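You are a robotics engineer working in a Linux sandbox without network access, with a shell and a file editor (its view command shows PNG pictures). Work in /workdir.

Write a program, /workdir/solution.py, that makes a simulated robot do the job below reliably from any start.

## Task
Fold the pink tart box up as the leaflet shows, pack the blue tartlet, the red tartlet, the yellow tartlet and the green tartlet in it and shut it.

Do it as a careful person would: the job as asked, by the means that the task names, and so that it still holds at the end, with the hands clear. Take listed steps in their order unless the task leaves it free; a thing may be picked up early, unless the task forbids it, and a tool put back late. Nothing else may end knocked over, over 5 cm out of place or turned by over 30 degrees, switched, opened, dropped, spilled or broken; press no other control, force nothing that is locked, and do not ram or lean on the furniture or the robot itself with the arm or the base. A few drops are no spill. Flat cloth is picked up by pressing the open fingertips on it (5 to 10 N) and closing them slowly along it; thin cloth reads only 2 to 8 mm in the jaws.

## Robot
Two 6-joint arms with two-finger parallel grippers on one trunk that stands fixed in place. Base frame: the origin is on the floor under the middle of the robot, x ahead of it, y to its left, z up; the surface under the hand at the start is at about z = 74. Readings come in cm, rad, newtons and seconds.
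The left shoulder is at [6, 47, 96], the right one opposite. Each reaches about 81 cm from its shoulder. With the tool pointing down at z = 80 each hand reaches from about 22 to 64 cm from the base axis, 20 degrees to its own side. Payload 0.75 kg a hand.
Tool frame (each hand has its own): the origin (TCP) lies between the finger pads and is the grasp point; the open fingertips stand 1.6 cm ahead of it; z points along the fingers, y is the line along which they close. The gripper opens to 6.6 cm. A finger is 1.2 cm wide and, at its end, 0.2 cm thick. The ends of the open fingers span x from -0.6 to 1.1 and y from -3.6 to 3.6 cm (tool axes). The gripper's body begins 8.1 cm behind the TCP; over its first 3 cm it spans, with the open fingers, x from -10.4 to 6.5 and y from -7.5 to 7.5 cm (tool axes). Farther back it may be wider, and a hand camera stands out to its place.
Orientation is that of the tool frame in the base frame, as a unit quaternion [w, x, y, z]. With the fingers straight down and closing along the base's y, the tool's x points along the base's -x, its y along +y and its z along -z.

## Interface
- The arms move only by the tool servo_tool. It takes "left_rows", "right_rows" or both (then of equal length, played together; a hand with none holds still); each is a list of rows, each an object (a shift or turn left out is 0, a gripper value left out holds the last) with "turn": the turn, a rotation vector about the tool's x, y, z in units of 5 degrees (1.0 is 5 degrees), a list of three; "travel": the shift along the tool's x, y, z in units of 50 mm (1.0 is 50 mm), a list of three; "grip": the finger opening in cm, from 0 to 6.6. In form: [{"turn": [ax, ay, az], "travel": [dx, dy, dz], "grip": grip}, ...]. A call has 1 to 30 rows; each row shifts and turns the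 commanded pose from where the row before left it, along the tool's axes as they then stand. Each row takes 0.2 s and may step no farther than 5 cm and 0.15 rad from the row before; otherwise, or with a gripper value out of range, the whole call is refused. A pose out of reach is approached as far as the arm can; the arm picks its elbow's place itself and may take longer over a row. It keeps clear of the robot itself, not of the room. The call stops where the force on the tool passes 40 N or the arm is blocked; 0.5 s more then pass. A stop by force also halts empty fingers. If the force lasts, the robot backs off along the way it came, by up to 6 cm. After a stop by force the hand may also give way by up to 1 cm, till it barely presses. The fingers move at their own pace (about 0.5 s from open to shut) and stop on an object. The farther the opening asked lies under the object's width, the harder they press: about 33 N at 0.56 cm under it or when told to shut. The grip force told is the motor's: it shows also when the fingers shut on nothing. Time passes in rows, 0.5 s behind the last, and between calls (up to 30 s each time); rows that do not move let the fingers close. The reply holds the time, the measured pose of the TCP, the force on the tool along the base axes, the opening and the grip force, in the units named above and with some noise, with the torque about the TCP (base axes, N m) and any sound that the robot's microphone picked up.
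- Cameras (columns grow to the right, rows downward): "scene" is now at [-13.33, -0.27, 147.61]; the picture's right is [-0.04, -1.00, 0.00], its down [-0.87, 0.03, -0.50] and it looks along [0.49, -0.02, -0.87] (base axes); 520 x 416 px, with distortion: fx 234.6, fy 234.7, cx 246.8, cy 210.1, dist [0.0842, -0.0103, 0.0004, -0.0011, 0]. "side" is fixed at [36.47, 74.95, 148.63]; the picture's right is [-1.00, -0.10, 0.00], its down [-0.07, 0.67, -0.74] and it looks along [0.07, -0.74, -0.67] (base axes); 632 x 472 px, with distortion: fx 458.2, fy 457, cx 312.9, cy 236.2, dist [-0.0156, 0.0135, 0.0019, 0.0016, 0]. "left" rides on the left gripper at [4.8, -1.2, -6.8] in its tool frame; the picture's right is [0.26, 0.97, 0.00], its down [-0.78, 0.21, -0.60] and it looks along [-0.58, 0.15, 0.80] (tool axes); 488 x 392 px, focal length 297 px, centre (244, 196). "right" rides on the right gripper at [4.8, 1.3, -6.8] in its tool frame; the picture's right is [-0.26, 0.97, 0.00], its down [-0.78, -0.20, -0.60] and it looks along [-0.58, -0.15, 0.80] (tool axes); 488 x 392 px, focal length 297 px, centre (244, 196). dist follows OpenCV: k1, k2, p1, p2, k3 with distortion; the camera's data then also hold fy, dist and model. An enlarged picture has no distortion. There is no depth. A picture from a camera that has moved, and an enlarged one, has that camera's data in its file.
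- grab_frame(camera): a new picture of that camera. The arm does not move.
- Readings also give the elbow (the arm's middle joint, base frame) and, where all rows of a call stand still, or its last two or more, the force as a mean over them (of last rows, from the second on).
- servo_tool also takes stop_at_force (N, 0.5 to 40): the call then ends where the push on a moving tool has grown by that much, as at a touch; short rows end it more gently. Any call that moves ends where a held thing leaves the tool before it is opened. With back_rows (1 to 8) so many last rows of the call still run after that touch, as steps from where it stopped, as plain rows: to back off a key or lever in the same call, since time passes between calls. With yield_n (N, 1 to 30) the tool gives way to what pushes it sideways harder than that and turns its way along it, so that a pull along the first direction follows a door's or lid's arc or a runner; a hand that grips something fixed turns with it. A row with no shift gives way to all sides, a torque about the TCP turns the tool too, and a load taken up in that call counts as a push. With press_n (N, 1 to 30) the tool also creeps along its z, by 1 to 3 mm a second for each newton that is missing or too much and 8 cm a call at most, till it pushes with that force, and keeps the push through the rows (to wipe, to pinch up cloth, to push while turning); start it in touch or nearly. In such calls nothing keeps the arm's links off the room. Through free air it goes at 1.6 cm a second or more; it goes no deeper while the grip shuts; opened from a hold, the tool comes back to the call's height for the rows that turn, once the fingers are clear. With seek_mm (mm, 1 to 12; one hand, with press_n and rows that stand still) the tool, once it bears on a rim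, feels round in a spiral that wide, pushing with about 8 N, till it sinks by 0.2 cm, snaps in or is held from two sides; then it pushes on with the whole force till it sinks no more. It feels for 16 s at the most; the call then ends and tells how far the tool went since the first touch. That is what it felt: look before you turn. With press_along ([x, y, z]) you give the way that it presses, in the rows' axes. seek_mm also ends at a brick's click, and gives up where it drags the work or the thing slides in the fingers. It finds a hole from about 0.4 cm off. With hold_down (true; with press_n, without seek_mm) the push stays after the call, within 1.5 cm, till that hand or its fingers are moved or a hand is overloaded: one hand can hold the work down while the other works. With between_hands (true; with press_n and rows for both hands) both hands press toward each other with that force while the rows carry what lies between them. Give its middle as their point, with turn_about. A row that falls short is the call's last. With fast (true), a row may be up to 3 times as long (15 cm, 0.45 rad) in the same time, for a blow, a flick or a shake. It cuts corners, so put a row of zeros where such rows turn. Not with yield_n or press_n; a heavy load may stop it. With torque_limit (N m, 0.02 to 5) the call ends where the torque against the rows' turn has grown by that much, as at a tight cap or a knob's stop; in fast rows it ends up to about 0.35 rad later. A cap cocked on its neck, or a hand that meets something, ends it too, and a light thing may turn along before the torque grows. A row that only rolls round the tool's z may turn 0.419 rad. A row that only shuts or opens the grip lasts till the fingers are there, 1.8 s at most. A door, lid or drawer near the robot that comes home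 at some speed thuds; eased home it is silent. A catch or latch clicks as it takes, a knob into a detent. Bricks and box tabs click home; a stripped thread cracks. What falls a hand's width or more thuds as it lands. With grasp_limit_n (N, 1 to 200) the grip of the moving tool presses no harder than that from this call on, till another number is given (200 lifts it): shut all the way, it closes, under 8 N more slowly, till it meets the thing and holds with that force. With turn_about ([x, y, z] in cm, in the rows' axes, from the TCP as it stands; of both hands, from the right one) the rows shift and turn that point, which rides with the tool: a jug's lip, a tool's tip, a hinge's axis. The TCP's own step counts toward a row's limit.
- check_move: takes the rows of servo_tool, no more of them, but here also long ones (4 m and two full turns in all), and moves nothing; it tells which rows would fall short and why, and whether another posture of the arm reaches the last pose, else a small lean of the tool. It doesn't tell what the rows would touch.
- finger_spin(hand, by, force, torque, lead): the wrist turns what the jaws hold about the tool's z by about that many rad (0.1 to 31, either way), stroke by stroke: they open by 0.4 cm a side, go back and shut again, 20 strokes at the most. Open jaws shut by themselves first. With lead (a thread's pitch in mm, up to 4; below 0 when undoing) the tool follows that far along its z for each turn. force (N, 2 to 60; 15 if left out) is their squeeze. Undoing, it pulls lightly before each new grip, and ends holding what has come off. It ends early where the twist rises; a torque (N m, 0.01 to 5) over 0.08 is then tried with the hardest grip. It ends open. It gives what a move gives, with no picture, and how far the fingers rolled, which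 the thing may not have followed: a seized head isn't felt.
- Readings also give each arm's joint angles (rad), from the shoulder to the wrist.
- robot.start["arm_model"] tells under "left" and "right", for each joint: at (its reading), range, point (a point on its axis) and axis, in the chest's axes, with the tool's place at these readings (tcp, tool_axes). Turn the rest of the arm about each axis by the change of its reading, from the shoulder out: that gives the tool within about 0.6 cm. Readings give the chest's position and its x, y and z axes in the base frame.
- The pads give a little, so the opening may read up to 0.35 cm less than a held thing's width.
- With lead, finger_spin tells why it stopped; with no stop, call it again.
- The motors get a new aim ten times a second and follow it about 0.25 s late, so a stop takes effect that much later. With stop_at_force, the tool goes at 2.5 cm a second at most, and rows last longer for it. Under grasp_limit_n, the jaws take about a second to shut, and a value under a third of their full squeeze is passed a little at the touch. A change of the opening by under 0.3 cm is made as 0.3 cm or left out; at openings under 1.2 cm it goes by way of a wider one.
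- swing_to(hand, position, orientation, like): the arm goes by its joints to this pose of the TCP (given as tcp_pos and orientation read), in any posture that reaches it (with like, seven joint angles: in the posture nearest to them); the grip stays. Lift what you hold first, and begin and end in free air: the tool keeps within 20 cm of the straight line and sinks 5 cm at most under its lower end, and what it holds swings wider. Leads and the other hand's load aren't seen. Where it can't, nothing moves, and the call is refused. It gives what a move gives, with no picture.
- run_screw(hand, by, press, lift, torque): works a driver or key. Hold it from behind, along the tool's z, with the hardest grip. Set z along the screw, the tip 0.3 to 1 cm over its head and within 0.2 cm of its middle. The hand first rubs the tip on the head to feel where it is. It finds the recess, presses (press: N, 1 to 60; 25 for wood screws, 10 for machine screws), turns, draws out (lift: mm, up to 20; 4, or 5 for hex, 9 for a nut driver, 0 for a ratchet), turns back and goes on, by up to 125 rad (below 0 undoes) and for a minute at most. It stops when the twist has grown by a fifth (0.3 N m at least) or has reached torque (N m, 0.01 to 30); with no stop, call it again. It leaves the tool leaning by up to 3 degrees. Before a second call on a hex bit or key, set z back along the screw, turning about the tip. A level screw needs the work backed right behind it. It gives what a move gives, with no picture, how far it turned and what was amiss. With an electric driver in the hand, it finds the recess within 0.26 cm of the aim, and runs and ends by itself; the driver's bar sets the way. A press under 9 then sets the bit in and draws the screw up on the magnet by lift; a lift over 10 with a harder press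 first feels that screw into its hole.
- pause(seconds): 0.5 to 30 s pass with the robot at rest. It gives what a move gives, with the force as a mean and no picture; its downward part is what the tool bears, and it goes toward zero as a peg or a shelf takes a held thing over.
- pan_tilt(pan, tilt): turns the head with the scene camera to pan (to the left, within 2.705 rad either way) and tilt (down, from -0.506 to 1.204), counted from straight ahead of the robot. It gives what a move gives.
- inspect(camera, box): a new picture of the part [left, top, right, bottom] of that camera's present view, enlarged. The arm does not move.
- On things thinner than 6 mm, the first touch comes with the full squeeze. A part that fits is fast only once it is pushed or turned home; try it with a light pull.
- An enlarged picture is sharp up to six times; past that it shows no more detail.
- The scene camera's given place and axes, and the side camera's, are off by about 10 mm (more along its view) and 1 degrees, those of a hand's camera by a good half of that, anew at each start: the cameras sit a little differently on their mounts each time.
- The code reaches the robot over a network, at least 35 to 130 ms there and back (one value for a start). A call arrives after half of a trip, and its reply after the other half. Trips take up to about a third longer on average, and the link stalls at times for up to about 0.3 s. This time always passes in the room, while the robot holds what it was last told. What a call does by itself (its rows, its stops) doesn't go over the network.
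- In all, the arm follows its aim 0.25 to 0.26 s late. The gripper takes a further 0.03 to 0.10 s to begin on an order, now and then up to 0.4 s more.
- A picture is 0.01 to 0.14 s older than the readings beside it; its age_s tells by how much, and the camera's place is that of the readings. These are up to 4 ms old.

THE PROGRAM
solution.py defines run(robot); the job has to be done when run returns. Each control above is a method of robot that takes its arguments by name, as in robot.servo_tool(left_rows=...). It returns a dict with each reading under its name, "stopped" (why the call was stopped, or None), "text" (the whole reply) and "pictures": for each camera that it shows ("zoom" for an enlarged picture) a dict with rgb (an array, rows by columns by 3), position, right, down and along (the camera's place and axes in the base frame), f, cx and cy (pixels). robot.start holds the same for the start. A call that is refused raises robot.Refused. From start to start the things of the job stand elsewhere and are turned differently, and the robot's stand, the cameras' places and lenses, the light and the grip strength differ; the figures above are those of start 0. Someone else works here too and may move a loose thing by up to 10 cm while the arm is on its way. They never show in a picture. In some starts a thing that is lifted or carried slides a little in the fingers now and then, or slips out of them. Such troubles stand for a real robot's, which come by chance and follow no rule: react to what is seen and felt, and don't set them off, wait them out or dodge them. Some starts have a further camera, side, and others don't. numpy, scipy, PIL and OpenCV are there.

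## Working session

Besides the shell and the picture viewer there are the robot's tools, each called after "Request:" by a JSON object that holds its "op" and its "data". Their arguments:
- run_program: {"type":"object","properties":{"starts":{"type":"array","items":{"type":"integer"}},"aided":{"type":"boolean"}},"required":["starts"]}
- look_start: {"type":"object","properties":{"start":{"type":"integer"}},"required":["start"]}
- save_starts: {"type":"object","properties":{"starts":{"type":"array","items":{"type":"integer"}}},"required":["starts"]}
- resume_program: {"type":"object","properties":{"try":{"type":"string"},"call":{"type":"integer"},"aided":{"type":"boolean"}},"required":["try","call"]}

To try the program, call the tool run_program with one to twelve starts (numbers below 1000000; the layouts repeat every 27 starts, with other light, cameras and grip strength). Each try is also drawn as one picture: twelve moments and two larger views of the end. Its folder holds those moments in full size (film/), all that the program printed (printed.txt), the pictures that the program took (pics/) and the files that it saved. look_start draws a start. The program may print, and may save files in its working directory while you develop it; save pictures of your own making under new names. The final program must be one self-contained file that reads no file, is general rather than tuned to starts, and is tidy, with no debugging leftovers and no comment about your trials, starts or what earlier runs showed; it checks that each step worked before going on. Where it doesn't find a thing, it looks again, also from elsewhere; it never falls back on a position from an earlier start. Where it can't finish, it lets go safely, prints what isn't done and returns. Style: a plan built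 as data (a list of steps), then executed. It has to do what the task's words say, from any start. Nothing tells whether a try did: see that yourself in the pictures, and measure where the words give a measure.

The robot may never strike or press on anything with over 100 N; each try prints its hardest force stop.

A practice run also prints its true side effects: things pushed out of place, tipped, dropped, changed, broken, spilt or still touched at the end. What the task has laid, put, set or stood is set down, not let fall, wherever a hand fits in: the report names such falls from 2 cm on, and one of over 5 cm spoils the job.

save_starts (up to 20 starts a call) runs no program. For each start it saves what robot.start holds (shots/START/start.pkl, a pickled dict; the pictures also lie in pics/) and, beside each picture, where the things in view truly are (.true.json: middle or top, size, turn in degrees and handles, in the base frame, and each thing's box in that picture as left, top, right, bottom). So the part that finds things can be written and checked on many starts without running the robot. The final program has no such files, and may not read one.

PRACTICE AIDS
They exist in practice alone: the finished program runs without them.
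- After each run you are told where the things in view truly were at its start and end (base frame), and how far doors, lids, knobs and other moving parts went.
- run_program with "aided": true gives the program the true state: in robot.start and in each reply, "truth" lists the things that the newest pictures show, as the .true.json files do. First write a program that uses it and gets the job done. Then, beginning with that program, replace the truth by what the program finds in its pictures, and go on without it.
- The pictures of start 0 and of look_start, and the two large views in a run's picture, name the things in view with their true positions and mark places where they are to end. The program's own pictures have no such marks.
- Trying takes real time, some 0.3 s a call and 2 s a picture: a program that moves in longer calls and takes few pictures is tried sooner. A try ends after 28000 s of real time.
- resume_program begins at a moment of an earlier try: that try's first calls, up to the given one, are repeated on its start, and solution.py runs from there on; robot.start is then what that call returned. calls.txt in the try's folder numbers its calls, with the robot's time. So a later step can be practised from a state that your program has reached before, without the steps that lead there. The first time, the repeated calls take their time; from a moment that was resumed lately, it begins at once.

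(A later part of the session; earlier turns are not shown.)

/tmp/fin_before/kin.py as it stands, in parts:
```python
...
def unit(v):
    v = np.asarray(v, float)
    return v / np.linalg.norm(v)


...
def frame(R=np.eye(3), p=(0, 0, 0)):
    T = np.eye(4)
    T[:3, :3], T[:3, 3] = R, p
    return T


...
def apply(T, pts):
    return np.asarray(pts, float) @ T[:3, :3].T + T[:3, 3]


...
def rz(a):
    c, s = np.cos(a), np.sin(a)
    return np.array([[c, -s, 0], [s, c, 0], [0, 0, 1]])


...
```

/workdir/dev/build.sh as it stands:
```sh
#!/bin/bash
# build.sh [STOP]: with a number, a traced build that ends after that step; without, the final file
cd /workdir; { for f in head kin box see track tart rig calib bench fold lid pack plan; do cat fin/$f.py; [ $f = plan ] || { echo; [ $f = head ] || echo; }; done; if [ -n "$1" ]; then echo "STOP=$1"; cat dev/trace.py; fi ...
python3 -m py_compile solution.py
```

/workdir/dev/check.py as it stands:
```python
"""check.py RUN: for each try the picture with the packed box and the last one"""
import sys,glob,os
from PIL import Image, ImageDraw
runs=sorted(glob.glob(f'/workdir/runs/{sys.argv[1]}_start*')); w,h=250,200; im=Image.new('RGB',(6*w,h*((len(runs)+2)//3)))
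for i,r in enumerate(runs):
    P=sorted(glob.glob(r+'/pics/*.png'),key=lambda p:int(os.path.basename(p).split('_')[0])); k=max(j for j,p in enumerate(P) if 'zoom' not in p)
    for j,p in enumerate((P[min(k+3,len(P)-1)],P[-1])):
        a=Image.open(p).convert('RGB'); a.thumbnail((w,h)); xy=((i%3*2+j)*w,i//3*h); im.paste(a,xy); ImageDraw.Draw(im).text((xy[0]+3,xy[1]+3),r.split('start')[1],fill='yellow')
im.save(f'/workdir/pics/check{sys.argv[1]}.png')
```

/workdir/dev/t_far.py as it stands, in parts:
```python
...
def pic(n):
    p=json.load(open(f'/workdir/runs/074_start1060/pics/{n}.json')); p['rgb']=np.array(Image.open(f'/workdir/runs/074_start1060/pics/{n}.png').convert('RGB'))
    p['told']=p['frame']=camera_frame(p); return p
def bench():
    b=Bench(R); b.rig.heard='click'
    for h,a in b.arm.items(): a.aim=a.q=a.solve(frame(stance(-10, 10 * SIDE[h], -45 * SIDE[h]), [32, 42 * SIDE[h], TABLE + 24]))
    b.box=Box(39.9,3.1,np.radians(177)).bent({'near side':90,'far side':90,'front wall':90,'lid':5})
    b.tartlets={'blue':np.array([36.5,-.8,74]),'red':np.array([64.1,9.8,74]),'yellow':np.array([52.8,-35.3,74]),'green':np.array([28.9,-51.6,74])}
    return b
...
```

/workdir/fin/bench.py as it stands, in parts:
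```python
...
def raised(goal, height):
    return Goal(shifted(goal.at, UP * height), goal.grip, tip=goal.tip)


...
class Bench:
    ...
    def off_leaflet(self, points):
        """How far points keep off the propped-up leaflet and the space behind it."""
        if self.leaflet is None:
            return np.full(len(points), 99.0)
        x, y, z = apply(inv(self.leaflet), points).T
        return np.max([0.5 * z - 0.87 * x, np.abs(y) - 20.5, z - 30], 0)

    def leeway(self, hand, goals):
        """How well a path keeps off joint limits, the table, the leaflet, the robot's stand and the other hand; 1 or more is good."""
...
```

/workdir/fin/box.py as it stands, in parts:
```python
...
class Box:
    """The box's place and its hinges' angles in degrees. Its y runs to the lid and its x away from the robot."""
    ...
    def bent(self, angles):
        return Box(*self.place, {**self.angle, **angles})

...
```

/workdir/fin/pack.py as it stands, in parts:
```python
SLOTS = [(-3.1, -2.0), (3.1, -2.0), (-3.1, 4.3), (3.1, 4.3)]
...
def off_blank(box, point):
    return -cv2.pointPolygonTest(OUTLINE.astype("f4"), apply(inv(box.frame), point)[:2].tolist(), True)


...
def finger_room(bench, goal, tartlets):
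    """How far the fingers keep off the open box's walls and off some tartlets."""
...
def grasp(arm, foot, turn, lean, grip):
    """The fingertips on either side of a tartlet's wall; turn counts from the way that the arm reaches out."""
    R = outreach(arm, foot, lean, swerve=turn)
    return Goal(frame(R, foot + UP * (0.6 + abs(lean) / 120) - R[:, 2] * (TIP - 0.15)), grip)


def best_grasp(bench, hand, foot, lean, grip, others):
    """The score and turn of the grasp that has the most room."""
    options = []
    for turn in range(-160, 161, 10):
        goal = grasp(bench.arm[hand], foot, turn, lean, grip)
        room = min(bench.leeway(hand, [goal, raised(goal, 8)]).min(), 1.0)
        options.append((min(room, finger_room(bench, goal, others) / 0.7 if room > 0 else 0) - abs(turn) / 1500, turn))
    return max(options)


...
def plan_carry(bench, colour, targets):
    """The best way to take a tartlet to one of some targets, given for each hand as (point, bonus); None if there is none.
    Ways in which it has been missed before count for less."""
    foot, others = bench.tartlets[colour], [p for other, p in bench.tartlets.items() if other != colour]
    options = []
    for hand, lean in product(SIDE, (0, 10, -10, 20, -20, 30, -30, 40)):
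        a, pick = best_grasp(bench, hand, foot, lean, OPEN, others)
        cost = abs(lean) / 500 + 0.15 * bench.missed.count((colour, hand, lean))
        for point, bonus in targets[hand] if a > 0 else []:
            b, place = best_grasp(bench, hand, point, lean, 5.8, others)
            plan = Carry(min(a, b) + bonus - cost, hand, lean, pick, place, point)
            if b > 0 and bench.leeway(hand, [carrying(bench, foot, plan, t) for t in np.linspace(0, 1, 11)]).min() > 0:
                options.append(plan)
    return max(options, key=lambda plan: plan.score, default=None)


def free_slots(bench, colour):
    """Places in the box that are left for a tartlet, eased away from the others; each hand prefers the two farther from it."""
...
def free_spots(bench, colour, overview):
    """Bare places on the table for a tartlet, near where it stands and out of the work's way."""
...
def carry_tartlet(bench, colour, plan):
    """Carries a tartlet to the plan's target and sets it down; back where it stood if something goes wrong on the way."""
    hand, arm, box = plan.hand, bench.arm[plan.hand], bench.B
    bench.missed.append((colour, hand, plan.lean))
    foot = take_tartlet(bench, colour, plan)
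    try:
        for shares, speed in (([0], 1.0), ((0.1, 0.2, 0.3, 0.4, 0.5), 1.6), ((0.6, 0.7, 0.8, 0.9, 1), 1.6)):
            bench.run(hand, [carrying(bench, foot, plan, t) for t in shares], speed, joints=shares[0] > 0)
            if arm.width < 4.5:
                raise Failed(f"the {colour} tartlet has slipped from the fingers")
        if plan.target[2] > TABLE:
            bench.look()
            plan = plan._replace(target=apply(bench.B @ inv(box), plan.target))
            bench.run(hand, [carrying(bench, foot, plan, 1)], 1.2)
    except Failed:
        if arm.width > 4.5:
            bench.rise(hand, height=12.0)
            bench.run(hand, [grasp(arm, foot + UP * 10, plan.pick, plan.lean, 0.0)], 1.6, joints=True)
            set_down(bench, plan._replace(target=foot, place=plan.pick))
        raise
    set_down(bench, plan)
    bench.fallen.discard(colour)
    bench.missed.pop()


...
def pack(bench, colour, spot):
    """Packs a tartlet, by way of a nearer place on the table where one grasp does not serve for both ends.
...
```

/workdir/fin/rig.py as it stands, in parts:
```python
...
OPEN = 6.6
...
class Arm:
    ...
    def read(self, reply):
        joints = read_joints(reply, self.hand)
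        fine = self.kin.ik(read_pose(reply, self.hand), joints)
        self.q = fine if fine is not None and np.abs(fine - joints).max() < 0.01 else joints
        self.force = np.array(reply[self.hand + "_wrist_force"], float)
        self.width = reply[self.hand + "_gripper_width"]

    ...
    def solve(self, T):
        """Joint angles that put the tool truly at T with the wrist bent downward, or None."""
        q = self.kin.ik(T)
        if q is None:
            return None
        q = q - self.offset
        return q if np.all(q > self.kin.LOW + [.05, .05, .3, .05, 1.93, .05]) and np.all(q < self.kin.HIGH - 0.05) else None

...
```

```bash
cd /workdir && python3 - <<'E'
p='fin/pack.py'; s=open(p).read()
old='''    """The score and turn of the grasp that has the most room."""
    options = []
    for turn in range(-160, 161, 10):
        goal = grasp(bench.arm[hand], foot, turn, lean, grip)
        room = min(bench.leeway(hand, [goal, raised(goal, 8)]).min(), 1.0)
        options.append((min(room, finger_room(bench, goal, others) / 0.7 if room > 0 else 0) - abs(turn) / 1500, turn))
    return max(options)
'''
new='''    """The score and turn of the grasp that has the most room, and reach to spare for a correction."""
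    arm, options = bench.arm[hand], []
    for turn in range(-160, 161, 10):
        goal = grasp(arm, foot, turn, lean, grip)
        room = min(bench.leeway(hand, [goal, raised(goal, 8)]).min(), 1.0)
        if room > 0:
            room = min(room, finger_room(bench, goal, others) / 0.7, (arm.kin.HIGH[1] - 0.05 - arm.solve(goal.at)[1]) / 0.1)
        options.append((room - abs(turn) / 1500, turn))
    return max(options)
'''
assert old in s; open(p,'w').write(s.replace(old,new))
E
cat > dev/t_far2.py <<'E'
import sys; sys.argv=sys.argv[:1]
src=open('/workdir/dev/t_far.py').read().split("if __name__")[0]; exec(src)
from multiprocessing import Pool
new=best_grasp
def old(bench, hand, foot, lean, grip, others):
    options = []
    for turn in range(-160, 161, 10):
        goal = grasp(bench.arm[hand], foot, turn, lean, grip)
        room = min(bench.leeway(hand, [goal, raised(goal, 8)]).min(), 1.0)
        options.append((min(room, finger_room(bench, goal, others) / 0.7 if room > 0 else 0) - abs(turn) / 1500, turn))
    return max(options)
ov=pic('593_zoom')
def spare(b,plan,foot):
    a=b.arm[plan.hand]; out=unit((foot-a.kin.shoulder)*[1,1,0])
    return max([f for f in np.arange(0,3.1,.25) if a.solve(grasp(a,foot+out*f,plan.pick,plan.lean,OPEN).at) is not None],default=-1)
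def one(k):
    global best_grasp
    r=np.random.default_rng(k); b=bench(); b.leaflet=frame(rz(0),[62,-13,74])
    sense=r.choice([-1,1]) if k>5 else -1
    b.box=Box(r.uniform(38.5,40.3),-sense*r.uniform(2,4.4),np.radians(90-90*sense+r.uniform(-3,3))).bent({'near side':90,'far side':90,'front wall':90,'lid':5})
    n=r.integers(0,4) if k>5 else 1; slots=[SLOTS[i] for i in r.permutation(4)[:n]]
    b.tartlets={c:apply(b.B,[*s,0]) for c,s in zip(('blue','yellow','green'),slots)}
    while True:
        foot=np.array([r.uniform(28,72),r.uniform(-52,52),74]) if k>5 else np.array([[64.1,9.8,74],[63.1,9.8,74],[63.1,10.8,74],[65.1,9.8,74],[64.1,8.8,74],[69.7,20.2,74]][k])
        if k<=5 or (off_blank(b.box,foot)>5 and b.off_leaflet([foot])[0]>3): break
    b.tartlets['red']=foot; out=[]
    for f in (old,new):
        best_grasp=f; p=plan_carry(b,'red',free_slots(b,'red')); via=p is None or p.score<.4
        if via: p=plan_carry(b,'red',free_spots(b,'red',ov))
        out.append('none' if p is None else '%s %-5s lean %3d pick %4d place %4d score %.2f spare %.2f'%('via' if via else 'dir',p.hand,p.lean,p.pick,p.place,p.score,spare(b,p,foot)))
    return k,foot[:2],n,out
if __name__=='__main__':
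    with Pool() as P: res=P.map(one,range(90),1)
    same=0
    for k,f,n,o in res:
        if o[0][:40]==o[1][:40] and k>5 and o[0]!='none' and float(o[1].split()[-1])>=1.25: same+=1
        else: print(k,f,n,'\n   ',o[0],'\n   ',o[1])
    print('same',same,'of',len(res))
E
nproc; time OMP_NUM_THREADS=1 OPENBLAS_NUM_THREADS=1 timeout 240 python3 dev/t_far2.py
```

```text
2
0 [64.1  9.8] 1 
    dir left  lean  30 pick    0 place    0 score 0.58 spare 0.25 
    dir left  lean  40 pick    0 place   60 score 0.45 spare 2.50
1 [63.1  9.8] 1 
    dir left  lean -30 pick  160 place  120 score 0.82 spare 0.25 
    dir left  lean  30 pick    0 place    0 score 0.57 spare 1.00
2 [63.1 10.8] 1 
    dir left  lean -30 pick  160 place  130 score 0.96 spare 1.00 
    dir left  lean -30 pick  160 place  130 score 0.67 spare 1.00
3 [65.1  9.8] 1 
    via left  lean  40 pick    0 place   30 score 0.63 spare 1.75 
    via left  lean  40 pick    0 place   30 score 0.57 spare 1.75
4 [64.1  8.8] 1 
    dir left  lean  40 pick    0 place   70 score 0.46 spare 2.00 
    dir left  lean  40 pick    0 place   70 score 0.46 spare 2.00
5 [69.7 20.2] 1 
    dir left  lean  40 pick    0 place   20 score 0.55 spare 2.50 
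    dir left  lean  40 pick    0 place   20 score 0.55 spare 2.50
25 [71.6  29.84] 0 
    dir left  lean -30 pick  160 place  110 score 0.91 spare 0.75 
    dir left  lean  30 pick    0 place   50 score 0.60 spare 1.50
32 [70.54 17.82] 0 
    dir left  lean  40 pick    0 place   30 score 0.53 spare 0.75 
    dir left  lean  40 pick    0 place   30 score 0.53 spare 0.75
37 [ 71.15 -45.3 ] 2 
    dir right lean  20 pick    0 place   80 score 0.68 spare 1.00 
    dir right lean  20 pick    0 place  -40 score 0.63 spare 1.00
61 [71.92 46.56] 1 
    dir left  lean  20 pick    0 place  -80 score 0.78 spare 0.25 
    dir left  lean -30 pick  160 place   90 score 0.59 spare 2.50
64 [71.36 13.04] 3 
    none 
    none
same 79 of 90
real	1m6.457s
user	2m9.185s
sys	0m0.194s
```

```bash
cd /workdir && python3 - <<'E'
p='fin/pack.py'; s=open(p).read()
for a,b in (("arm.solve(goal.at)[1]) / 0.1)","arm.solve(goal.at)[1]) / 0.14)"),("bench.missed.count((colour, hand, lean))","bench.missed.count((colour, hand, abs(lean)))"),("bench.missed.append((colour, hand, plan.lean))","bench.missed.append((colour, hand, abs(plan.lean)))")):
    assert s.count(a)==1; s=s.replace(a,b)
open(p,'w').write(s)
E
time OMP_NUM_THREADS=1 OPENBLAS_NUM_THREADS=1 timeout 240 python3 dev/t_far2.py; dev/build.sh; python3 dev/lint.py; diff keep/solution073.py solution.py
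```

```text
0 [64.1  9.8] 1 
    dir left  lean  30 pick    0 place    0 score 0.58 spare 0.25 
    dir left  lean  40 pick    0 place   60 score 0.45 spare 2.50
1 [63.1  9.8] 1 
    dir left  lean -30 pick  160 place  120 score 0.82 spare 0.25 
    dir left  lean  30 pick    0 place    0 score 0.57 spare 1.00
2 [63.1 10.8] 1 
    dir left  lean -30 pick  160 place  130 score 0.96 spare 1.00 
    dir left  lean  30 pick    0 place   10 score 0.57 spare 1.75
3 [65.1  9.8] 1 
    via left  lean  40 pick    0 place   30 score 0.63 spare 1.75 
    via left  lean  40 pick    0 place   30 score 0.31 spare 1.75
4 [64.1  8.8] 1 
    dir left  lean  40 pick    0 place   70 score 0.46 spare 2.00 
    dir left  lean  40 pick    0 place   70 score 0.46 spare 2.00
5 [69.7 20.2] 1 
    dir left  lean  40 pick    0 place   20 score 0.55 spare 2.50 
    dir left  lean  40 pick    0 place   20 score 0.55 spare 2.50
16 [66.48 36.82] 2 
    dir left  lean -10 pick  160 place   10 score 0.63 spare 1.25 
    dir left  lean  10 pick    0 place   90 score 0.56 spare 1.50
25 [71.6  29.84] 0 
    dir left  lean -30 pick  160 place  110 score 0.91 spare 0.75 
    dir left  lean  30 pick    0 place   50 score 0.60 spare 1.50
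32 [70.54 17.82] 0 
    dir left  lean  40 pick    0 place   30 score 0.53 spare 0.75 
    dir left  lean  40 pick    0 place   30 score 0.50 spare 0.75
37 [ 71.15 -45.3 ] 2 
    dir right lean  20 pick    0 place   80 score 0.68 spare 1.00 
    dir right lean  20 pick    0 place  -40 score 0.63 spare 1.00
61 [71.92 46.56] 1 
    dir left  lean  20 pick    0 place  -80 score 0.78 spare 0.25 
    dir left  lean  30 pick    0 place   10 score 0.56 spare 3.00
64 [71.36 13.04] 3 
    none 
    none
68 [ 54.94 -33.52] 1 
    dir right lean  20 pick    0 place  -10 score 1.12 spare 3.00 
    dir right lean -30 pick   70 place  150 score 1.09 spare 3.00
same 77 of 90
2005 lines; longest 136 ; over 140: 0 ; over 150: 0
1623,1624c1623,1624
<     """The score and turn of the grasp that has the most room."""
<     options = []
---
>     """The score and turn of the grasp that has the most room, and reach to spare for a correction."""
>     arm, options = bench.arm[hand], []
1626c1626
<         goal = grasp(bench.arm[hand], foot, turn, lean, grip)
---
>         goal = grasp(arm, foot, turn, lean, grip)
1628c1628,1630
<         options.append((min(room, finger_room(bench, goal, others) / 0.7 if room > 0 else 0) - abs(turn) / 1500, turn))
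---
>         if room > 0:
>             room = min(room, finger_room(bench, goal, others) / 0.7, (arm.kin.HIGH[1] - 0.05 - arm.solve(goal.at)[1]) / 0.14)
>         options.append((room - abs(turn) / 1500, turn))
1653c1655
<         cost = abs(lean) / 500 + 0.15 * bench.missed.count((colour, hand, lean))
---
>         cost = abs(lean) / 500 + 0.15 * bench.missed.count((colour, hand, abs(lean)))
1739c1741
<     bench.missed.append((colour, hand, plan.lean))
---
>     bench.missed.append((colour, hand, abs(plan.lean)))
real	1m12.128s
user	2m20.638s
sys	0m0.174s
```

```bash
cd /workdir && cp solution.py keep/solution075.py && rm -rf keep/fin075 && cp -r fin keep/fin075 && python3 -c "
import runpy; g=runpy.run_path('solution.py'); print(len(g['PLAN']), 'steps')" && python3 dev/check.py 074
```

```text
21 steps
```

Request:
{"op": "run_program", "data": {"starts": [1060,1070,1071,1072,1073,1074,1075,1076,1077,1078,1079,1080]}}

```text
start 1060: the program ran to its end; ended at 1285 s after 609 calls; force stops 0; side effects: none; picture: runs/075_start1060/film.png
truly, at the start (base frame, cm): pink tart box middle [32.3, -4.8, 74.1], turned 168.0 degrees; blue tartlet middle [28.4, 22.9, 75.4], turned -155.0 degrees; pink tart box inside top [32.2, -5.0, 74.3], turned 168.0 degrees; red tartlet middle [56.6, 16.4, 75.4], turned 98.0 degrees; yellow tartlet middle [52.8, -35.3, 75.4], turned -115.0 degrees; green tartlet middle [28.9, -51.6, 75.4], turned -130.0 degrees; pink tart box front wall middle [34.5, 6.0, 74.1], turned to -0.0 degrees (shut 90.0, open 0.0); pink tart box left lid wing middle [37.5, -28.2, 74.1], turned to 0.0 degrees (shut 90.0, open 0.0); pink tart box right front ear middle [23.7, 8.0, 74.1], turned to -0.0 degrees (shut 90.0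, open 0.0); pink tart box left back ear middle [40.8, -17.6, 74.1], turned to 0.0 degrees (shut 90.0, open 0.0); pink tart box wall top middle [35.2, 9.1, 74.1], turned to -0.0 degrees (shut 90.0, open 0.0); pink tart box right side middle [21.5, -2.5, 74.1], turned to -0.0 degrees (shut 90.0, open 0.0); pink tart box back wall middle [30.0, -15.6, 74.1], turned to -0.0 degrees (shut 90.0, open 0.0); pink tart box lid middle [27.9, -25.9, 74.1], turned to 0.0 degrees (shut 90.0, open 0.0); pink tart box inner wall middle [35.8, 12.2, 74.1], turned to -0.0 degrees (shut 90.0, open 0.0); pink tart box left front ear middle [45.2, 3.5, 74.1], turned to -0.0 degrees (shut 90.0, open 0.0)
truly, at the end (base frame, cm): pink tart box middle [39.5, 2.9, 74.1], turned 178.0 degrees; blue tartlet middle [35.8, -1.2, 75.7], turned -71.0 degrees; pink tart box inside top [39.5, 2.7, 74.3], turned 178.0 degrees; red tartlet middle [42.2, -1.0, 75.7], turned 57.0 degrees; yellow tartlet middle [42.7, 4.9, 75.7], turned -80.0 degrees; green tartlet middle [36.4, 4.9, 75.7], turned -170.0 degrees; pink tart box wall top middle [39.7, 10.7, 79.8], turned to 92.8 degrees (shut 90.0, open 0.0); pink tart box right front ear middle [34.5, 10.8, 77.0], turned to 89.6 degrees (shut 90.0, open 0.0); pink tart box front wall middle [39.7, 11.0, 77.0], turned to 89.5 degrees (shut 90.0, open 0.0); pink tart box inner wall middle [39.7, 10.3, 77.0], turned to 86.5 degrees (shut 90.0, open 0.0); pink tart box lid flap middle [39.7, 9.9, 76.9], turned to 85.7 degrees (shut 90.0, open 0.0); pink tart box left front ear middle [44.9, 10.6, 77.0], turned to 89.6 degrees (shut 90.0, open 0.0); pink tart box back wall middle [39.3, -5.4, 77.0], turned to 88.0 degrees (shut 90.0, open 0.0); pink tart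 box left back ear middle [44.5, -5.1, 77.0], turned to 89.6 degrees (shut 90.0, open 0.0); pink tart box right side middle [31.4, 3.1, 77.0], turned to 89.7 degrees (shut 90.0, open 0.0); pink tart box right lid wing middle [31.8, 2.6, 77.3], turned to 89.4 degrees (shut 90.0, open 0.0)
truly, parts that move: pink tart box front wall turns from 90 (shut) to 0 (open) degrees: -0 at the start, -0.1 to 90.6 on the way, 89.5 at the end; pink tart box left lid wing turns from 90 (shut) to 0 (open) degrees: 0 at the start, 0 to 165.7 on the way, 97.9 at the end; pink tart box right front ear turns from 90 (shut) to 0 (open) degrees: -0 at the start, -62.4 to 156.9 on the way, 89.6 at the end; pink tart box left back ear turns from 90 (shut) to 0 (open) degrees: 0 at the start, -69.5 to 153.7 on the way, 89.6 at the end; pink tart box wall top turns from 90 (shut) to 0 (open) degrees: -0 at the start, -0 to 94.1 on the way, 92.8 at the end; pink tart box right side turns from 90 (shut) to 0 (open) degrees: -0 at the start, -0 to 156.1 on the way, 89.7 at the end; pink tart box back wall turns from 90 (shut) to 0 (open) degrees: -0 at the start, -1.1 to 90.5 on the way, 88 at the end; pink tart box lid turns from 90 (shut) to 0 (open) degrees: 0 at the start, -0.3 to 94.5 on the way, 94.2 at the end
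The box is folded, packed and shut.

start 1070: the program ran to its end; ended at 1184 s after 564 calls; force stops 0; side effects: none; picture: runs/075_start1070/film.png
truly, at the start (base frame, cm): pink tart box middle [45.2, -18.6, 74.1], turned 12.0 degrees; blue tartlet middle [37.2, 25.2, 75.4], turned 74.0 degrees; pink tart box inside top [45.2, -18.4, 74.3], turned 12.0 degrees; red tartlet middle [52.8, 34.1, 75.4], turned 140.0 degrees; yellow tartlet middle [34.5, -39.9, 75.4], turned -109.0 degrees; green tartlet middle [56.3, -48.9, 75.4], turned 8.0 degrees; pink tart box left lid wing middle [30.8, 0.6, 74.1], turned to 0.0 degrees (shut 90.0, open 0.0); pink tart box lid middle [40.6, 2.4, 74.1], turned to 0.0 degrees (shut 90.0, open 0.0); pink tart box lid flap middle [38.4, 12.2, 74.1], turned to 0.0 degrees (shut 90.0, open 0.0); pink tart box back wall middle [42.9, -7.8, 74.1], turned to -0.0 degrees (shut 90.0, open 0.0); pink tart box left back ear middle [32.2, -10.5, 74.1], turned to 0.0 degrees (shut 90.0, open 0.0); pink tart box right lid wing middle [50.2, 4.9, 74.1], turned to 0.0 degrees (shut 90.0, open 0.0); pink tart box left front ear middle [36.8, -31.5, 74.1], turned to -0.0 degrees (shut 90.0, open 0.0); pink tart box front wall middle [47.6, -29.4, 74.1], turned to -0.0 degrees (shut 90.0, open 0.0); pink tart box wall top middle [48.3, -32.5, 74.1], turned to -0.0 degrees (shut 90.0, open 0.0); pink tart box inner wall middle [49.0, -35.5, 74.1], turned to -0.0 degrees (shut 90.0, open 0.0)
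truly, at the end (base frame, cm): pink tart box middle [39.9, -3.8, 74.1], turned 0.0 degrees; blue tartlet middle [43.0, -6.0, 75.7], turned 3.0 degrees; pink tart box inside top [39.9, -3.6, 74.3], turned 0.0 degrees; red tartlet middle [36.5, -5.9, 75.7], turned 133.0 degrees; yellow tartlet middle [36.7, 0.9, 75.7], turned -46.0 degrees; green tartlet middle [43.1, 0.6, 75.7], turned 62.0 degrees; pink tart box wall top middle [39.9, -11.6, 79.8], turned to 92.2 degrees (shut 90.0, open 0.0); pink tart box left front ear middle [34.6, -11.6, 77.0], turned to 89.6 degrees (shut 90.0, open 0.0); pink tart box front wall middle [39.8, -11.9, 77.0], turned to 89.5 degrees (shut 90.0, open 0.0); pink tart box inner wall middle [39.9, -11.2, 77.0], turned to 87.0 degrees (shut 90.0, open 0.0); pink tart box lid flap middle [39.9, -10.8, 76.9], turned to 85.8 degrees (shut 90.0, open 0.0); pink tart box right front ear middle [45.1, -11.6, 77.0], turned to 89.6 degrees (shut 90.0, open 0.0); pink tart box left side middle [31.7, -3.7, 77.0], turned to 89.7 degrees (shut 90.0, open 0.0); pink tart box left lid wing middle [32.1, -3.3, 77.4], turned to 88.3 degrees (shut 90.0, open 0.0); pink tart box lid middle [39.9, -3.0, 79.6], turned to 94.0 degrees (shut 90.0, open 0.0); pink tart box left back ear middle [34.7, 4.1, 77.0], turned to 90.1 degrees (shut 90.0, open 0.0)
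truly, parts that move: pink tart box left lid wing turns from 90 (shut) to 0 (open) degrees: 0 at the start, 0 to 159.1 on the way, 88.3 at the end; pink tart box lid turns from 90 (shut) to 0 (open) degrees: 0 at the start, -0.3 to 94 on the way, 94 at the end; pink tart box lid flap turns from 90 (shut) to 0 (open) degrees: 0 at the start, -30.1 to 133.2 on the way, 85.8 at the end; pink tart box back wall turns from 90 (shut) to 0 (open) degrees: -0 at the start, -0.4 to 90.5 on the way, 87.9 at the end; pink tart box left back ear turns from 90 (shut) to 0 (open) degrees: 0 at the start, -47.3 to 155 on the way, 90.1 at the end; pink tart box right lid wing turns from 90 (shut) to 0 (open) degrees: 0 at the start, 0 to 162.2 on the way, 95.6 at the end; pink tart box left front ear turns from 90 (shut) to 0 (open) degrees: -0 at the start, -47.4 to 152.9 on the way, 89.6 at the end; pink tart box front wall turns from 90 (shut) to 0 (open) degrees: -0 at the start, -0.1 to 90.6 on the way, 89.5 at the end
The box is folded, packed and shut.

start 1071: the program ran to its end; ended at 1197 s after 567 calls; force stops 0; side effects: none; picture: runs/075_start1071/film.png
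truly, at the start (base frame, cm): pink tart box middle [41.6, 5.7, 74.1], turned 14.0 degrees; blue tartlet middle [33.0, 49.4, 75.4], turned -121.0 degrees; pink tart box inside top [41.6, 5.8, 74.3], turned 14.0 degrees; red tartlet middle [51.2, 47.7, 75.4], turned 102.0 degrees; yellow tartlet middle [32.1, -23.6, 75.4], turned -159.0 degrees; green tartlet middle [42.3, -30.5, 75.4], turned -7.0 degrees; pink tart box right lid wing middle [45.8, 29.3, 74.1], turned to 0.0 degrees (shut 90.0, open 0.0); pink tart box left front ear middle [33.6, -7.5, 74.1], turned to -0.0 degrees (shut 90.0, open 0.0); pink tart box left side middle [30.9, 3.0, 74.1], turned to -0.0 degrees (shut 90.0, open 0.0); pink tart box front wall middle [44.3, -5.0, 74.1], turned to -0.0 degrees (shut 90.0, open 0.0); pink tart box lid middle [36.3, 26.5, 74.1], turned to 0.0 degrees (shut 90.0, open 0.0); pink tart box wall top middle [45.1, -8.1, 74.1], turned to -0.0 degrees (shut 90.0, open 0.0); pink tart box lid flap middle [33.8, 36.2, 74.1], turned to 0.0 degrees (shut 90.0, open 0.0); pink tart box inner wall middle [45.9, -11.2, 74.1], turned to -0.0 degrees (shut 90.0, open 0.0); pink tart box right back ear middle [49.6, 18.8, 74.1], turned to 0.0 degrees (shut 90.0, open 0.0); pink tart box back wall middle [38.9, 16.4, 74.1], turned to -0.0 degrees (shut 90.0, open 0.0)
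truly, at the end (base frame, cm): pink tart box middle [40.3, -3.1, 74.1], turned 1.0 degrees; blue tartlet middle [43.6, -4.9, 75.7], turned 119.0 degrees; pink tart box inside top [40.3, -2.9, 74.3], turned 1.0 degrees; red tartlet middle [37.3, -5.2, 75.7], turned 81.0 degrees; yellow tartlet middle [37.2, 1.1, 75.7], turned -83.0 degrees; green tartlet middle [43.7, 1.9, 75.7], turned 22.0 degrees; pink tart box wall top middle [40.4, -11.0, 79.8], turned to 92.6 degrees (shut 90.0, open 0.0); pink tart box left front ear middle [35.2, -11.0, 77.0], turned to 89.6 degrees (shut 90.0, open 0.0); pink tart box front wall middle [40.4, -11.3, 77.0], turned to 89.5 degrees (shut 90.0, open 0.0); pink tart box inner wall middle [40.4, -10.6, 77.0], turned to 86.7 degrees (shut 90.0, open 0.0); pink tart box lid flap middle [40.4, -10.1, 76.8], turned to 85.5 degrees (shut 90.0, open 0.0); pink tart box right front ear middle [45.6, -10.9, 77.0], turned to 89.6 degrees (shut 90.0, open 0.0); pink tart box left back ear middle [35.0, 4.7, 77.0], turned to 90.1 degrees (shut 90.0, open 0.0); pink tart box back wall middle [40.2, 5.2, 77.0], turned to 88.0 degrees (shut 90.0, open 0.0); pink tart box left side middle [32.2, -3.2, 77.0], turned to 90.2 degrees (shut 90.0, open 0.0); pink tart box lid middle [40.3, -2.4, 79.5], turned to 94.3 degrees (shut 90.0, open 0.0)
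truly, parts that move: pink tart box right lid wing turns from 90 (shut) to 0 (open) degrees: 0 at the start, 0 to 170.1 on the way, 100.3 at the end; pink tart box left front ear turns from 90 (shut) to 0 (open) degrees: -0 at the start, -48.7 to 157.2 on the way, 89.6 at the end; pink tart box left side turns from 90 (shut) to 0 (open) degrees: -0 at the start, -0 to 152.1 on the way, 90.2 at the end; pink tart box front wall turns from 90 (shut) to 0 (open) degrees: -0 at the start, -0.1 to 90.5 on the way, 89.5 at the end; pink tart box lid turns from 90 (shut) to 0 (open) degrees: 0 at the start, -0.4 to 94.3 on the way, 94.3 at the end; pink tart box wall top turns from 90 (shut) to 0 (open) degrees: -0 at the start, -2.5 to 94.1 on the way, 92.6 at the end; pink tart box lid flap turns from 90 (shut) to 0 (open) degrees: 0 at the start, -41.4 to 131.8 on the way, 85.5 at the end; pink tart box inner wall turns from 90 (shut) to 0 (open) degrees: -0 at the start, -0 to 138.6 on the way, 86.7 at the end
The box is folded, packed and shut.

start 1072: the program ran to its end; ended at 1195 s after 536 calls; force stops 0; side effects: none; picture: runs/075_start1072/film.png
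truly, at the start (base frame, cm): pink tart box middle [45.3, -9.1, 74.1], turned 11.0 degrees; blue tartlet middle [49.0, 30.1, 75.4], turned 93.0 degrees; pink tart box inside top [45.3, -8.9, 74.3], turned 11.0 degrees; red tartlet middle [47.8, 38.6, 75.4], turned -136.0 degrees; yellow tartlet middle [56.1, -43.4, 75.4], turned 68.0 degrees; green tartlet middle [39.5, -42.1, 75.4], turned 64.0 degrees; pink tart box left front ear middle [36.6, -21.8, 74.1], turned to -0.0 degrees (shut 90.0, open 0.0); pink tart box left lid wing middle [31.3, 10.4, 74.1], turned to 0.0 degrees (shut 90.0, open 0.0); pink tart box left side middle [34.5, -11.3, 74.1], turned to -0.0 degrees (shut 90.0, open 0.0); pink tart box lid middle [41.0, 12.0, 74.1], turned to 0.0 degrees (shut 90.0, open 0.0); pink tart box front wall middle [47.5, -19.9, 74.1], turned to -0.0 degrees (shut 90.0, open 0.0); pink tart box wall top middle [48.1, -23.0, 74.1], turned to -0.0 degrees (shut 90.0, open 0.0); pink tart box left back ear middle [32.4, -0.7, 74.1], turned to 0.0 degrees (shut 90.0, open 0.0); pink tart box inner wall middle [48.7, -26.1, 74.1], turned to -0.0 degrees (shut 90.0, open 0.0); pink tart box back wall middle [43.1, 1.7, 74.1], turned to -0.0 degrees (shut 90.0, open 0.0); pink tart box lid flap middle [39.1, 21.8, 74.1], turned to 0.0 degrees (shut 90.0, open 0.0)
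truly, at the end (base frame, cm): pink tart box middle [40.0, -3.7, 74.1], turned 1.0 degrees; blue tartlet middle [42.8, -5.5, 75.7], turned 8.0 degrees; pink tart box inside top [40.0, -3.6, 74.3], turned 1.0 degrees; red tartlet middle [36.1, -5.9, 75.7], turned 62.0 degrees; yellow tartlet middle [36.9, 0.3, 75.7], turned -170.0 degrees; green tartlet middle [43.2, 0.7, 75.7], turned 89.0 degrees; pink tart box wall top middle [40.1, -11.6, 79.8], turned to 92.5 degrees (shut 90.0, open 0.0); pink tart box left front ear middle [34.9, -11.6, 77.0], turned to 89.6 degrees (shut 90.0, open 0.0); pink tart box front wall middle [40.1, -11.9, 77.0], turned to 89.5 degrees (shut 90.0, open 0.0); pink tart box inner wall middle [40.1, -11.2, 77.0], turned to 86.7 degrees (shut 90.0, open 0.0); pink tart box lid flap middle [40.1, -10.7, 77.4], turned to 87.4 degrees (shut 90.0, open 0.0); pink tart box left back ear middle [34.7, 4.0, 77.0], turned to 90.1 degrees (shut 90.0, open 0.0); pink tart box back wall middle [39.9, 4.5, 77.0], turned to 87.8 degrees (shut 90.0, open 0.0); pink tart box left side middle [31.8, -3.8, 77.0], turned to 89.7 degrees (shut 90.0, open 0.0); pink tart box left lid wing middle [32.2, -3.4, 77.6], turned to 88.3 degrees (shut 90.0, open 0.0); pink tart box lid middle [40.0, -3.0, 79.8], turned to 92.4 degrees (shut 90.0, open 0.0)
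truly, parts that move: pink tart box left front ear turns from 90 (shut) to 0 (open) degrees: -0 at the start, -50.8 to 155.1 on the way, 89.6 at the end; pink tart box left lid wing turns from 90 (shut) to 0 (open) degrees: 0 at the start, 0 to 163.1 on the way, 88.3 at the end; pink tart box left side turns from 90 (shut) to 0 (open) degrees: -0 at the start, -0 to 152.7 on the way, 89.7 at the end; pink tart box lid turns from 90 (shut) to 0 (open) degrees: 0 at the start, -0.4 to 92.5 on the way, 92.4 at the end; pink tart box front wall turns from 90 (shut) to 0 (open) degrees: -0 at the start, -0.1 to 90.6 on the way, 89.5 at the end; pink tart box wall top turns from 90 (shut) to 0 (open) degrees: -0 at the start, -2.7 to 94.1 on the way, 92.5 at the end; pink tart box left back ear turns from 90 (shut) to 0 (open) degrees: 0 at the start, -50.8 to 155.9 on the way, 90.1 at the end; pink tart box inner wall turns from 90 (shut) to 0 (open) degrees: -0 at the start, -0 to 135.1 on the way, 86.7 at the end
The box is folded, packed and shut.

start 1073: the program ran to its end; ended at 1434 s after 680 calls; force stops 1, the hardest at 43 N; side effects: none; picture: runs/075_start1073/film.png
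truly, at the start (base frame, cm): pink tart box middle [27.7, 0.2, 74.1], turned -12.0 degrees; blue tartlet middle [43.9, 37.4, 75.4], turned -78.0 degrees; pink tart box inside top [27.7, 0.4, 74.3], turned -12.0 degrees; red tartlet middle [37.8, 45.2, 75.4], turned 79.0 degrees; yellow tartlet middle [34.5, -32.4, 75.4], turned 144.0 degrees; green tartlet middle [51.7, -22.7, 75.4], turned -15.0 degrees; pink tart box right lid wing middle [41.9, 19.6, 74.1], turned to 0.0 degrees (shut 90.0, open 0.0); pink tart box lid middle [32.1, 21.3, 74.1], turned to 0.0 degrees (shut 90.0, open 0.0); pink tart box right back ear middle [40.7, 8.5, 74.1], turned to 0.0 degrees (shut 90.0, open 0.0); pink tart box back wall middle [30.0, 11.0, 74.1], turned to -0.0 degrees (shut 90.0, open 0.0); pink tart box lid flap middle [34.2, 31.1, 74.1], turned to 0.0 degrees (shut 90.0, open 0.0); pink tart box left lid wing middle [22.5, 23.7, 74.1], turned to 0.0 degrees (shut 90.0, open 0.0); pink tart box right front ear middle [36.3, -12.6, 74.1], turned to -0.0 degrees (shut 90.0, open 0.0); box leaflet middle [63.7, 14.8, 87.3], turned -102.0 degrees; pink tart box front wall middle [25.4, -10.6, 74.1], turned to -0.0 degrees (shut 90.0, open 0.0); pink tart box left back ear middle [19.2, 13.0, 74.1], turned to 0.0 degrees (shut 90.0, open 0.0)
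truly, at the end (base frame, cm): pink tart box middle [40.3, -5.5, 74.1], turned -7.0 degrees; blue tartlet middle [36.8, -7.2, 75.7], turned -97.0 degrees; pink tart box inside top [40.3, -5.3, 74.3], turned -7.0 degrees; red tartlet middle [42.7, -7.8, 75.7], turned -27.0 degrees; yellow tartlet middle [37.3, -1.3, 75.7], turned -159.0 degrees; green tartlet middle [43.8, -2.2, 75.7], turned -20.0 degrees; pink tart box wall top middle [39.3, -13.3, 79.8], turned to 92.6 degrees (shut 90.0, open 0.0); pink tart box front wall middle [39.3, -13.6, 77.0], turned to 89.5 degrees (shut 90.0, open 0.0); pink tart box left front ear middle [34.1, -12.6, 77.0], turned to 89.6 degrees (shut 90.0, open 0.0); pink tart box inner wall middle [39.3, -12.9, 77.0], turned to 86.7 degrees (shut 90.0, open 0.0); pink tart box lid flap middle [39.4, -12.4, 76.8], turned to 85.3 degrees (shut 90.0, open 0.0); pink tart box right front ear middle [44.5, -13.9, 77.0], turned to 89.6 degrees (shut 90.0, open 0.0); pink tart box lid middle [40.4, -4.8, 79.5], turned to 94.5 degrees (shut 90.0, open 0.0); pink tart box left side middle [32.2, -4.5, 77.0], turned to 89.9 degrees (shut 90.0, open 0.0); pink tart box left lid wing middle [32.7, -4.0, 77.3], turned to 89.0 degrees (shut 90.0, open 0.0); box leaflet middle [63.7, 14.8, 87.3], turned -102.0 degrees
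truly, parts that move: pink tart box right lid wing turns from 90 (shut) to 0 (open) degrees: 0 at the start, 0 to 165.8 on the way, 96.9 at the end; pink tart box lid turns from 90 (shut) to 0 (open) degrees: 0 at the start, -0.4 to 94.5 on the way, 94.5 at the end; pink tart box right back ear turns from 90 (shut) to 0 (open) degrees: 0 at the start, -69.4 to 155.2 on the way, 89.5 at the end; pink tart box back wall turns from 90 (shut) to 0 (open) degrees: -0 at the start, -0.2 to 90.5 on the way, 88 at the end; pink tart box lid flap turns from 90 (shut) to 0 (open) degrees: 0 at the start, -36.3 to 128.3 on the way, 85.3 at the end; pink tart box left lid wing turns from 90 (shut) to 0 (open) degrees: 0 at the start, 0 to 160.5 on the way, 89 at the end; pink tart box right front ear turns from 90 (shut) to 0 (open) degrees: -0 at the start, -69.4 to 155.7 on the way, 89.6 at the end; pink tart box front wall turns from 90 (shut) to 0 (open) degrees: -0 at the start, -0.1 to 90.5 on the way, 89.5 at the end
The box is folded, packed and shut.

start 1074: the program ran to its end; ended at 1358 s after 639 calls; force stops 1, the hardest at 40 N; side effects: none; picture: runs/075_start1074/film.png
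truly, at the start (base frame, cm): pink tart box middle [42.4, -15.1, 74.1], turned 28.0 degrees; blue tartlet middle [38.5, 25.6, 75.4], turned 41.0 degrees; pink tart box inside top [42.3, -14.9, 74.3], turned 28.0 degrees; red tartlet middle [55.3, 23.6, 75.4], turned 19.0 degrees; yellow tartlet middle [36.4, -37.8, 75.4], turned 11.0 degrees; green tartlet middle [64.9, -40.5, 75.4], turned -102.0 degrees; pink tart box lid middle [32.1, 3.9, 74.1], turned to -0.0 degrees (shut 90.0, open 0.0); pink tart box left lid wing middle [23.3, -0.6, 74.1], turned to 0.0 degrees (shut 90.0, open 0.0); pink tart box lid flap middle [27.3, 12.7, 74.1], turned to 0.0 degrees (shut 90.0, open 0.0); pink tart box left front ear middle [37.8, -29.8, 74.1], turned to -0.0 degrees (shut 90.0, open 0.0); pink tart box inner wall middle [50.7, -30.3, 74.1], turned to -0.0 degrees (shut 90.0, open 0.0); pink tart box right lid wing middle [40.7, 8.9, 74.1], turned to 0.0 degrees (shut 90.0, open 0.0); pink tart box back wall middle [37.1, -5.4, 74.1], turned to -0.0 degrees (shut 90.0, open 0.0); pink tart box wall top middle [49.2, -27.6, 74.1], turned to -0.0 degrees (shut 90.0, open 0.0); pink tart box front wall middle [47.6, -24.8, 74.1], turned to -0.0 degrees (shut 90.0, open 0.0); pink tart box left back ear middle [27.6, -10.8, 74.1], turned to 0.0 degrees (shut 90.0, open 0.0)
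truly, at the end (base frame, cm): pink tart box middle [39.6, -2.7, 74.1], turned 2.0 degrees; blue tartlet middle [42.7, -4.6, 75.7], turned -30.0 degrees; pink tart box inside top [39.6, -2.6, 74.3], turned 2.0 degrees; red tartlet middle [36.2, -4.7, 75.7], turned 27.0 degrees; yellow tartlet middle [36.4, 1.5, 75.7], turned 83.0 degrees; green tartlet middle [42.4, 1.6, 75.7], turned -64.0 degrees; pink tart box wall top middle [39.9, -10.6, 79.9], turned to 87.6 degrees (shut 90.0, open 0.0); pink tart box left front ear middle [34.7, -10.8, 77.0], turned to 89.6 degrees (shut 90.0, open 0.0); pink tart box front wall middle [39.9, -10.9, 77.0], turned to 89.5 degrees (shut 90.0, open 0.0); pink tart box inner wall middle [39.9, -10.2, 77.1], turned to 91.6 degrees (shut 90.0, open 0.0); pink tart box lid flap middle [39.9, -9.7, 77.0], turned to 86.2 degrees (shut 90.0, open 0.0); pink tart box right front ear middle [45.1, -10.3, 77.0], turned to 89.6 degrees (shut 90.0, open 0.0); pink tart box left back ear middle [34.0, 4.9, 77.0], turned to 90.1 degrees (shut 90.0, open 0.0); pink tart box back wall middle [39.2, 5.5, 77.0], turned to 87.9 degrees (shut 90.0, open 0.0); pink tart box left side middle [31.4, -3.1, 77.0], turned to 89.7 degrees (shut 90.0, open 0.0); pink tart box left lid wing middle [31.8, -2.6, 77.4], turned to 88.8 degrees (shut 90.0, open 0.0)
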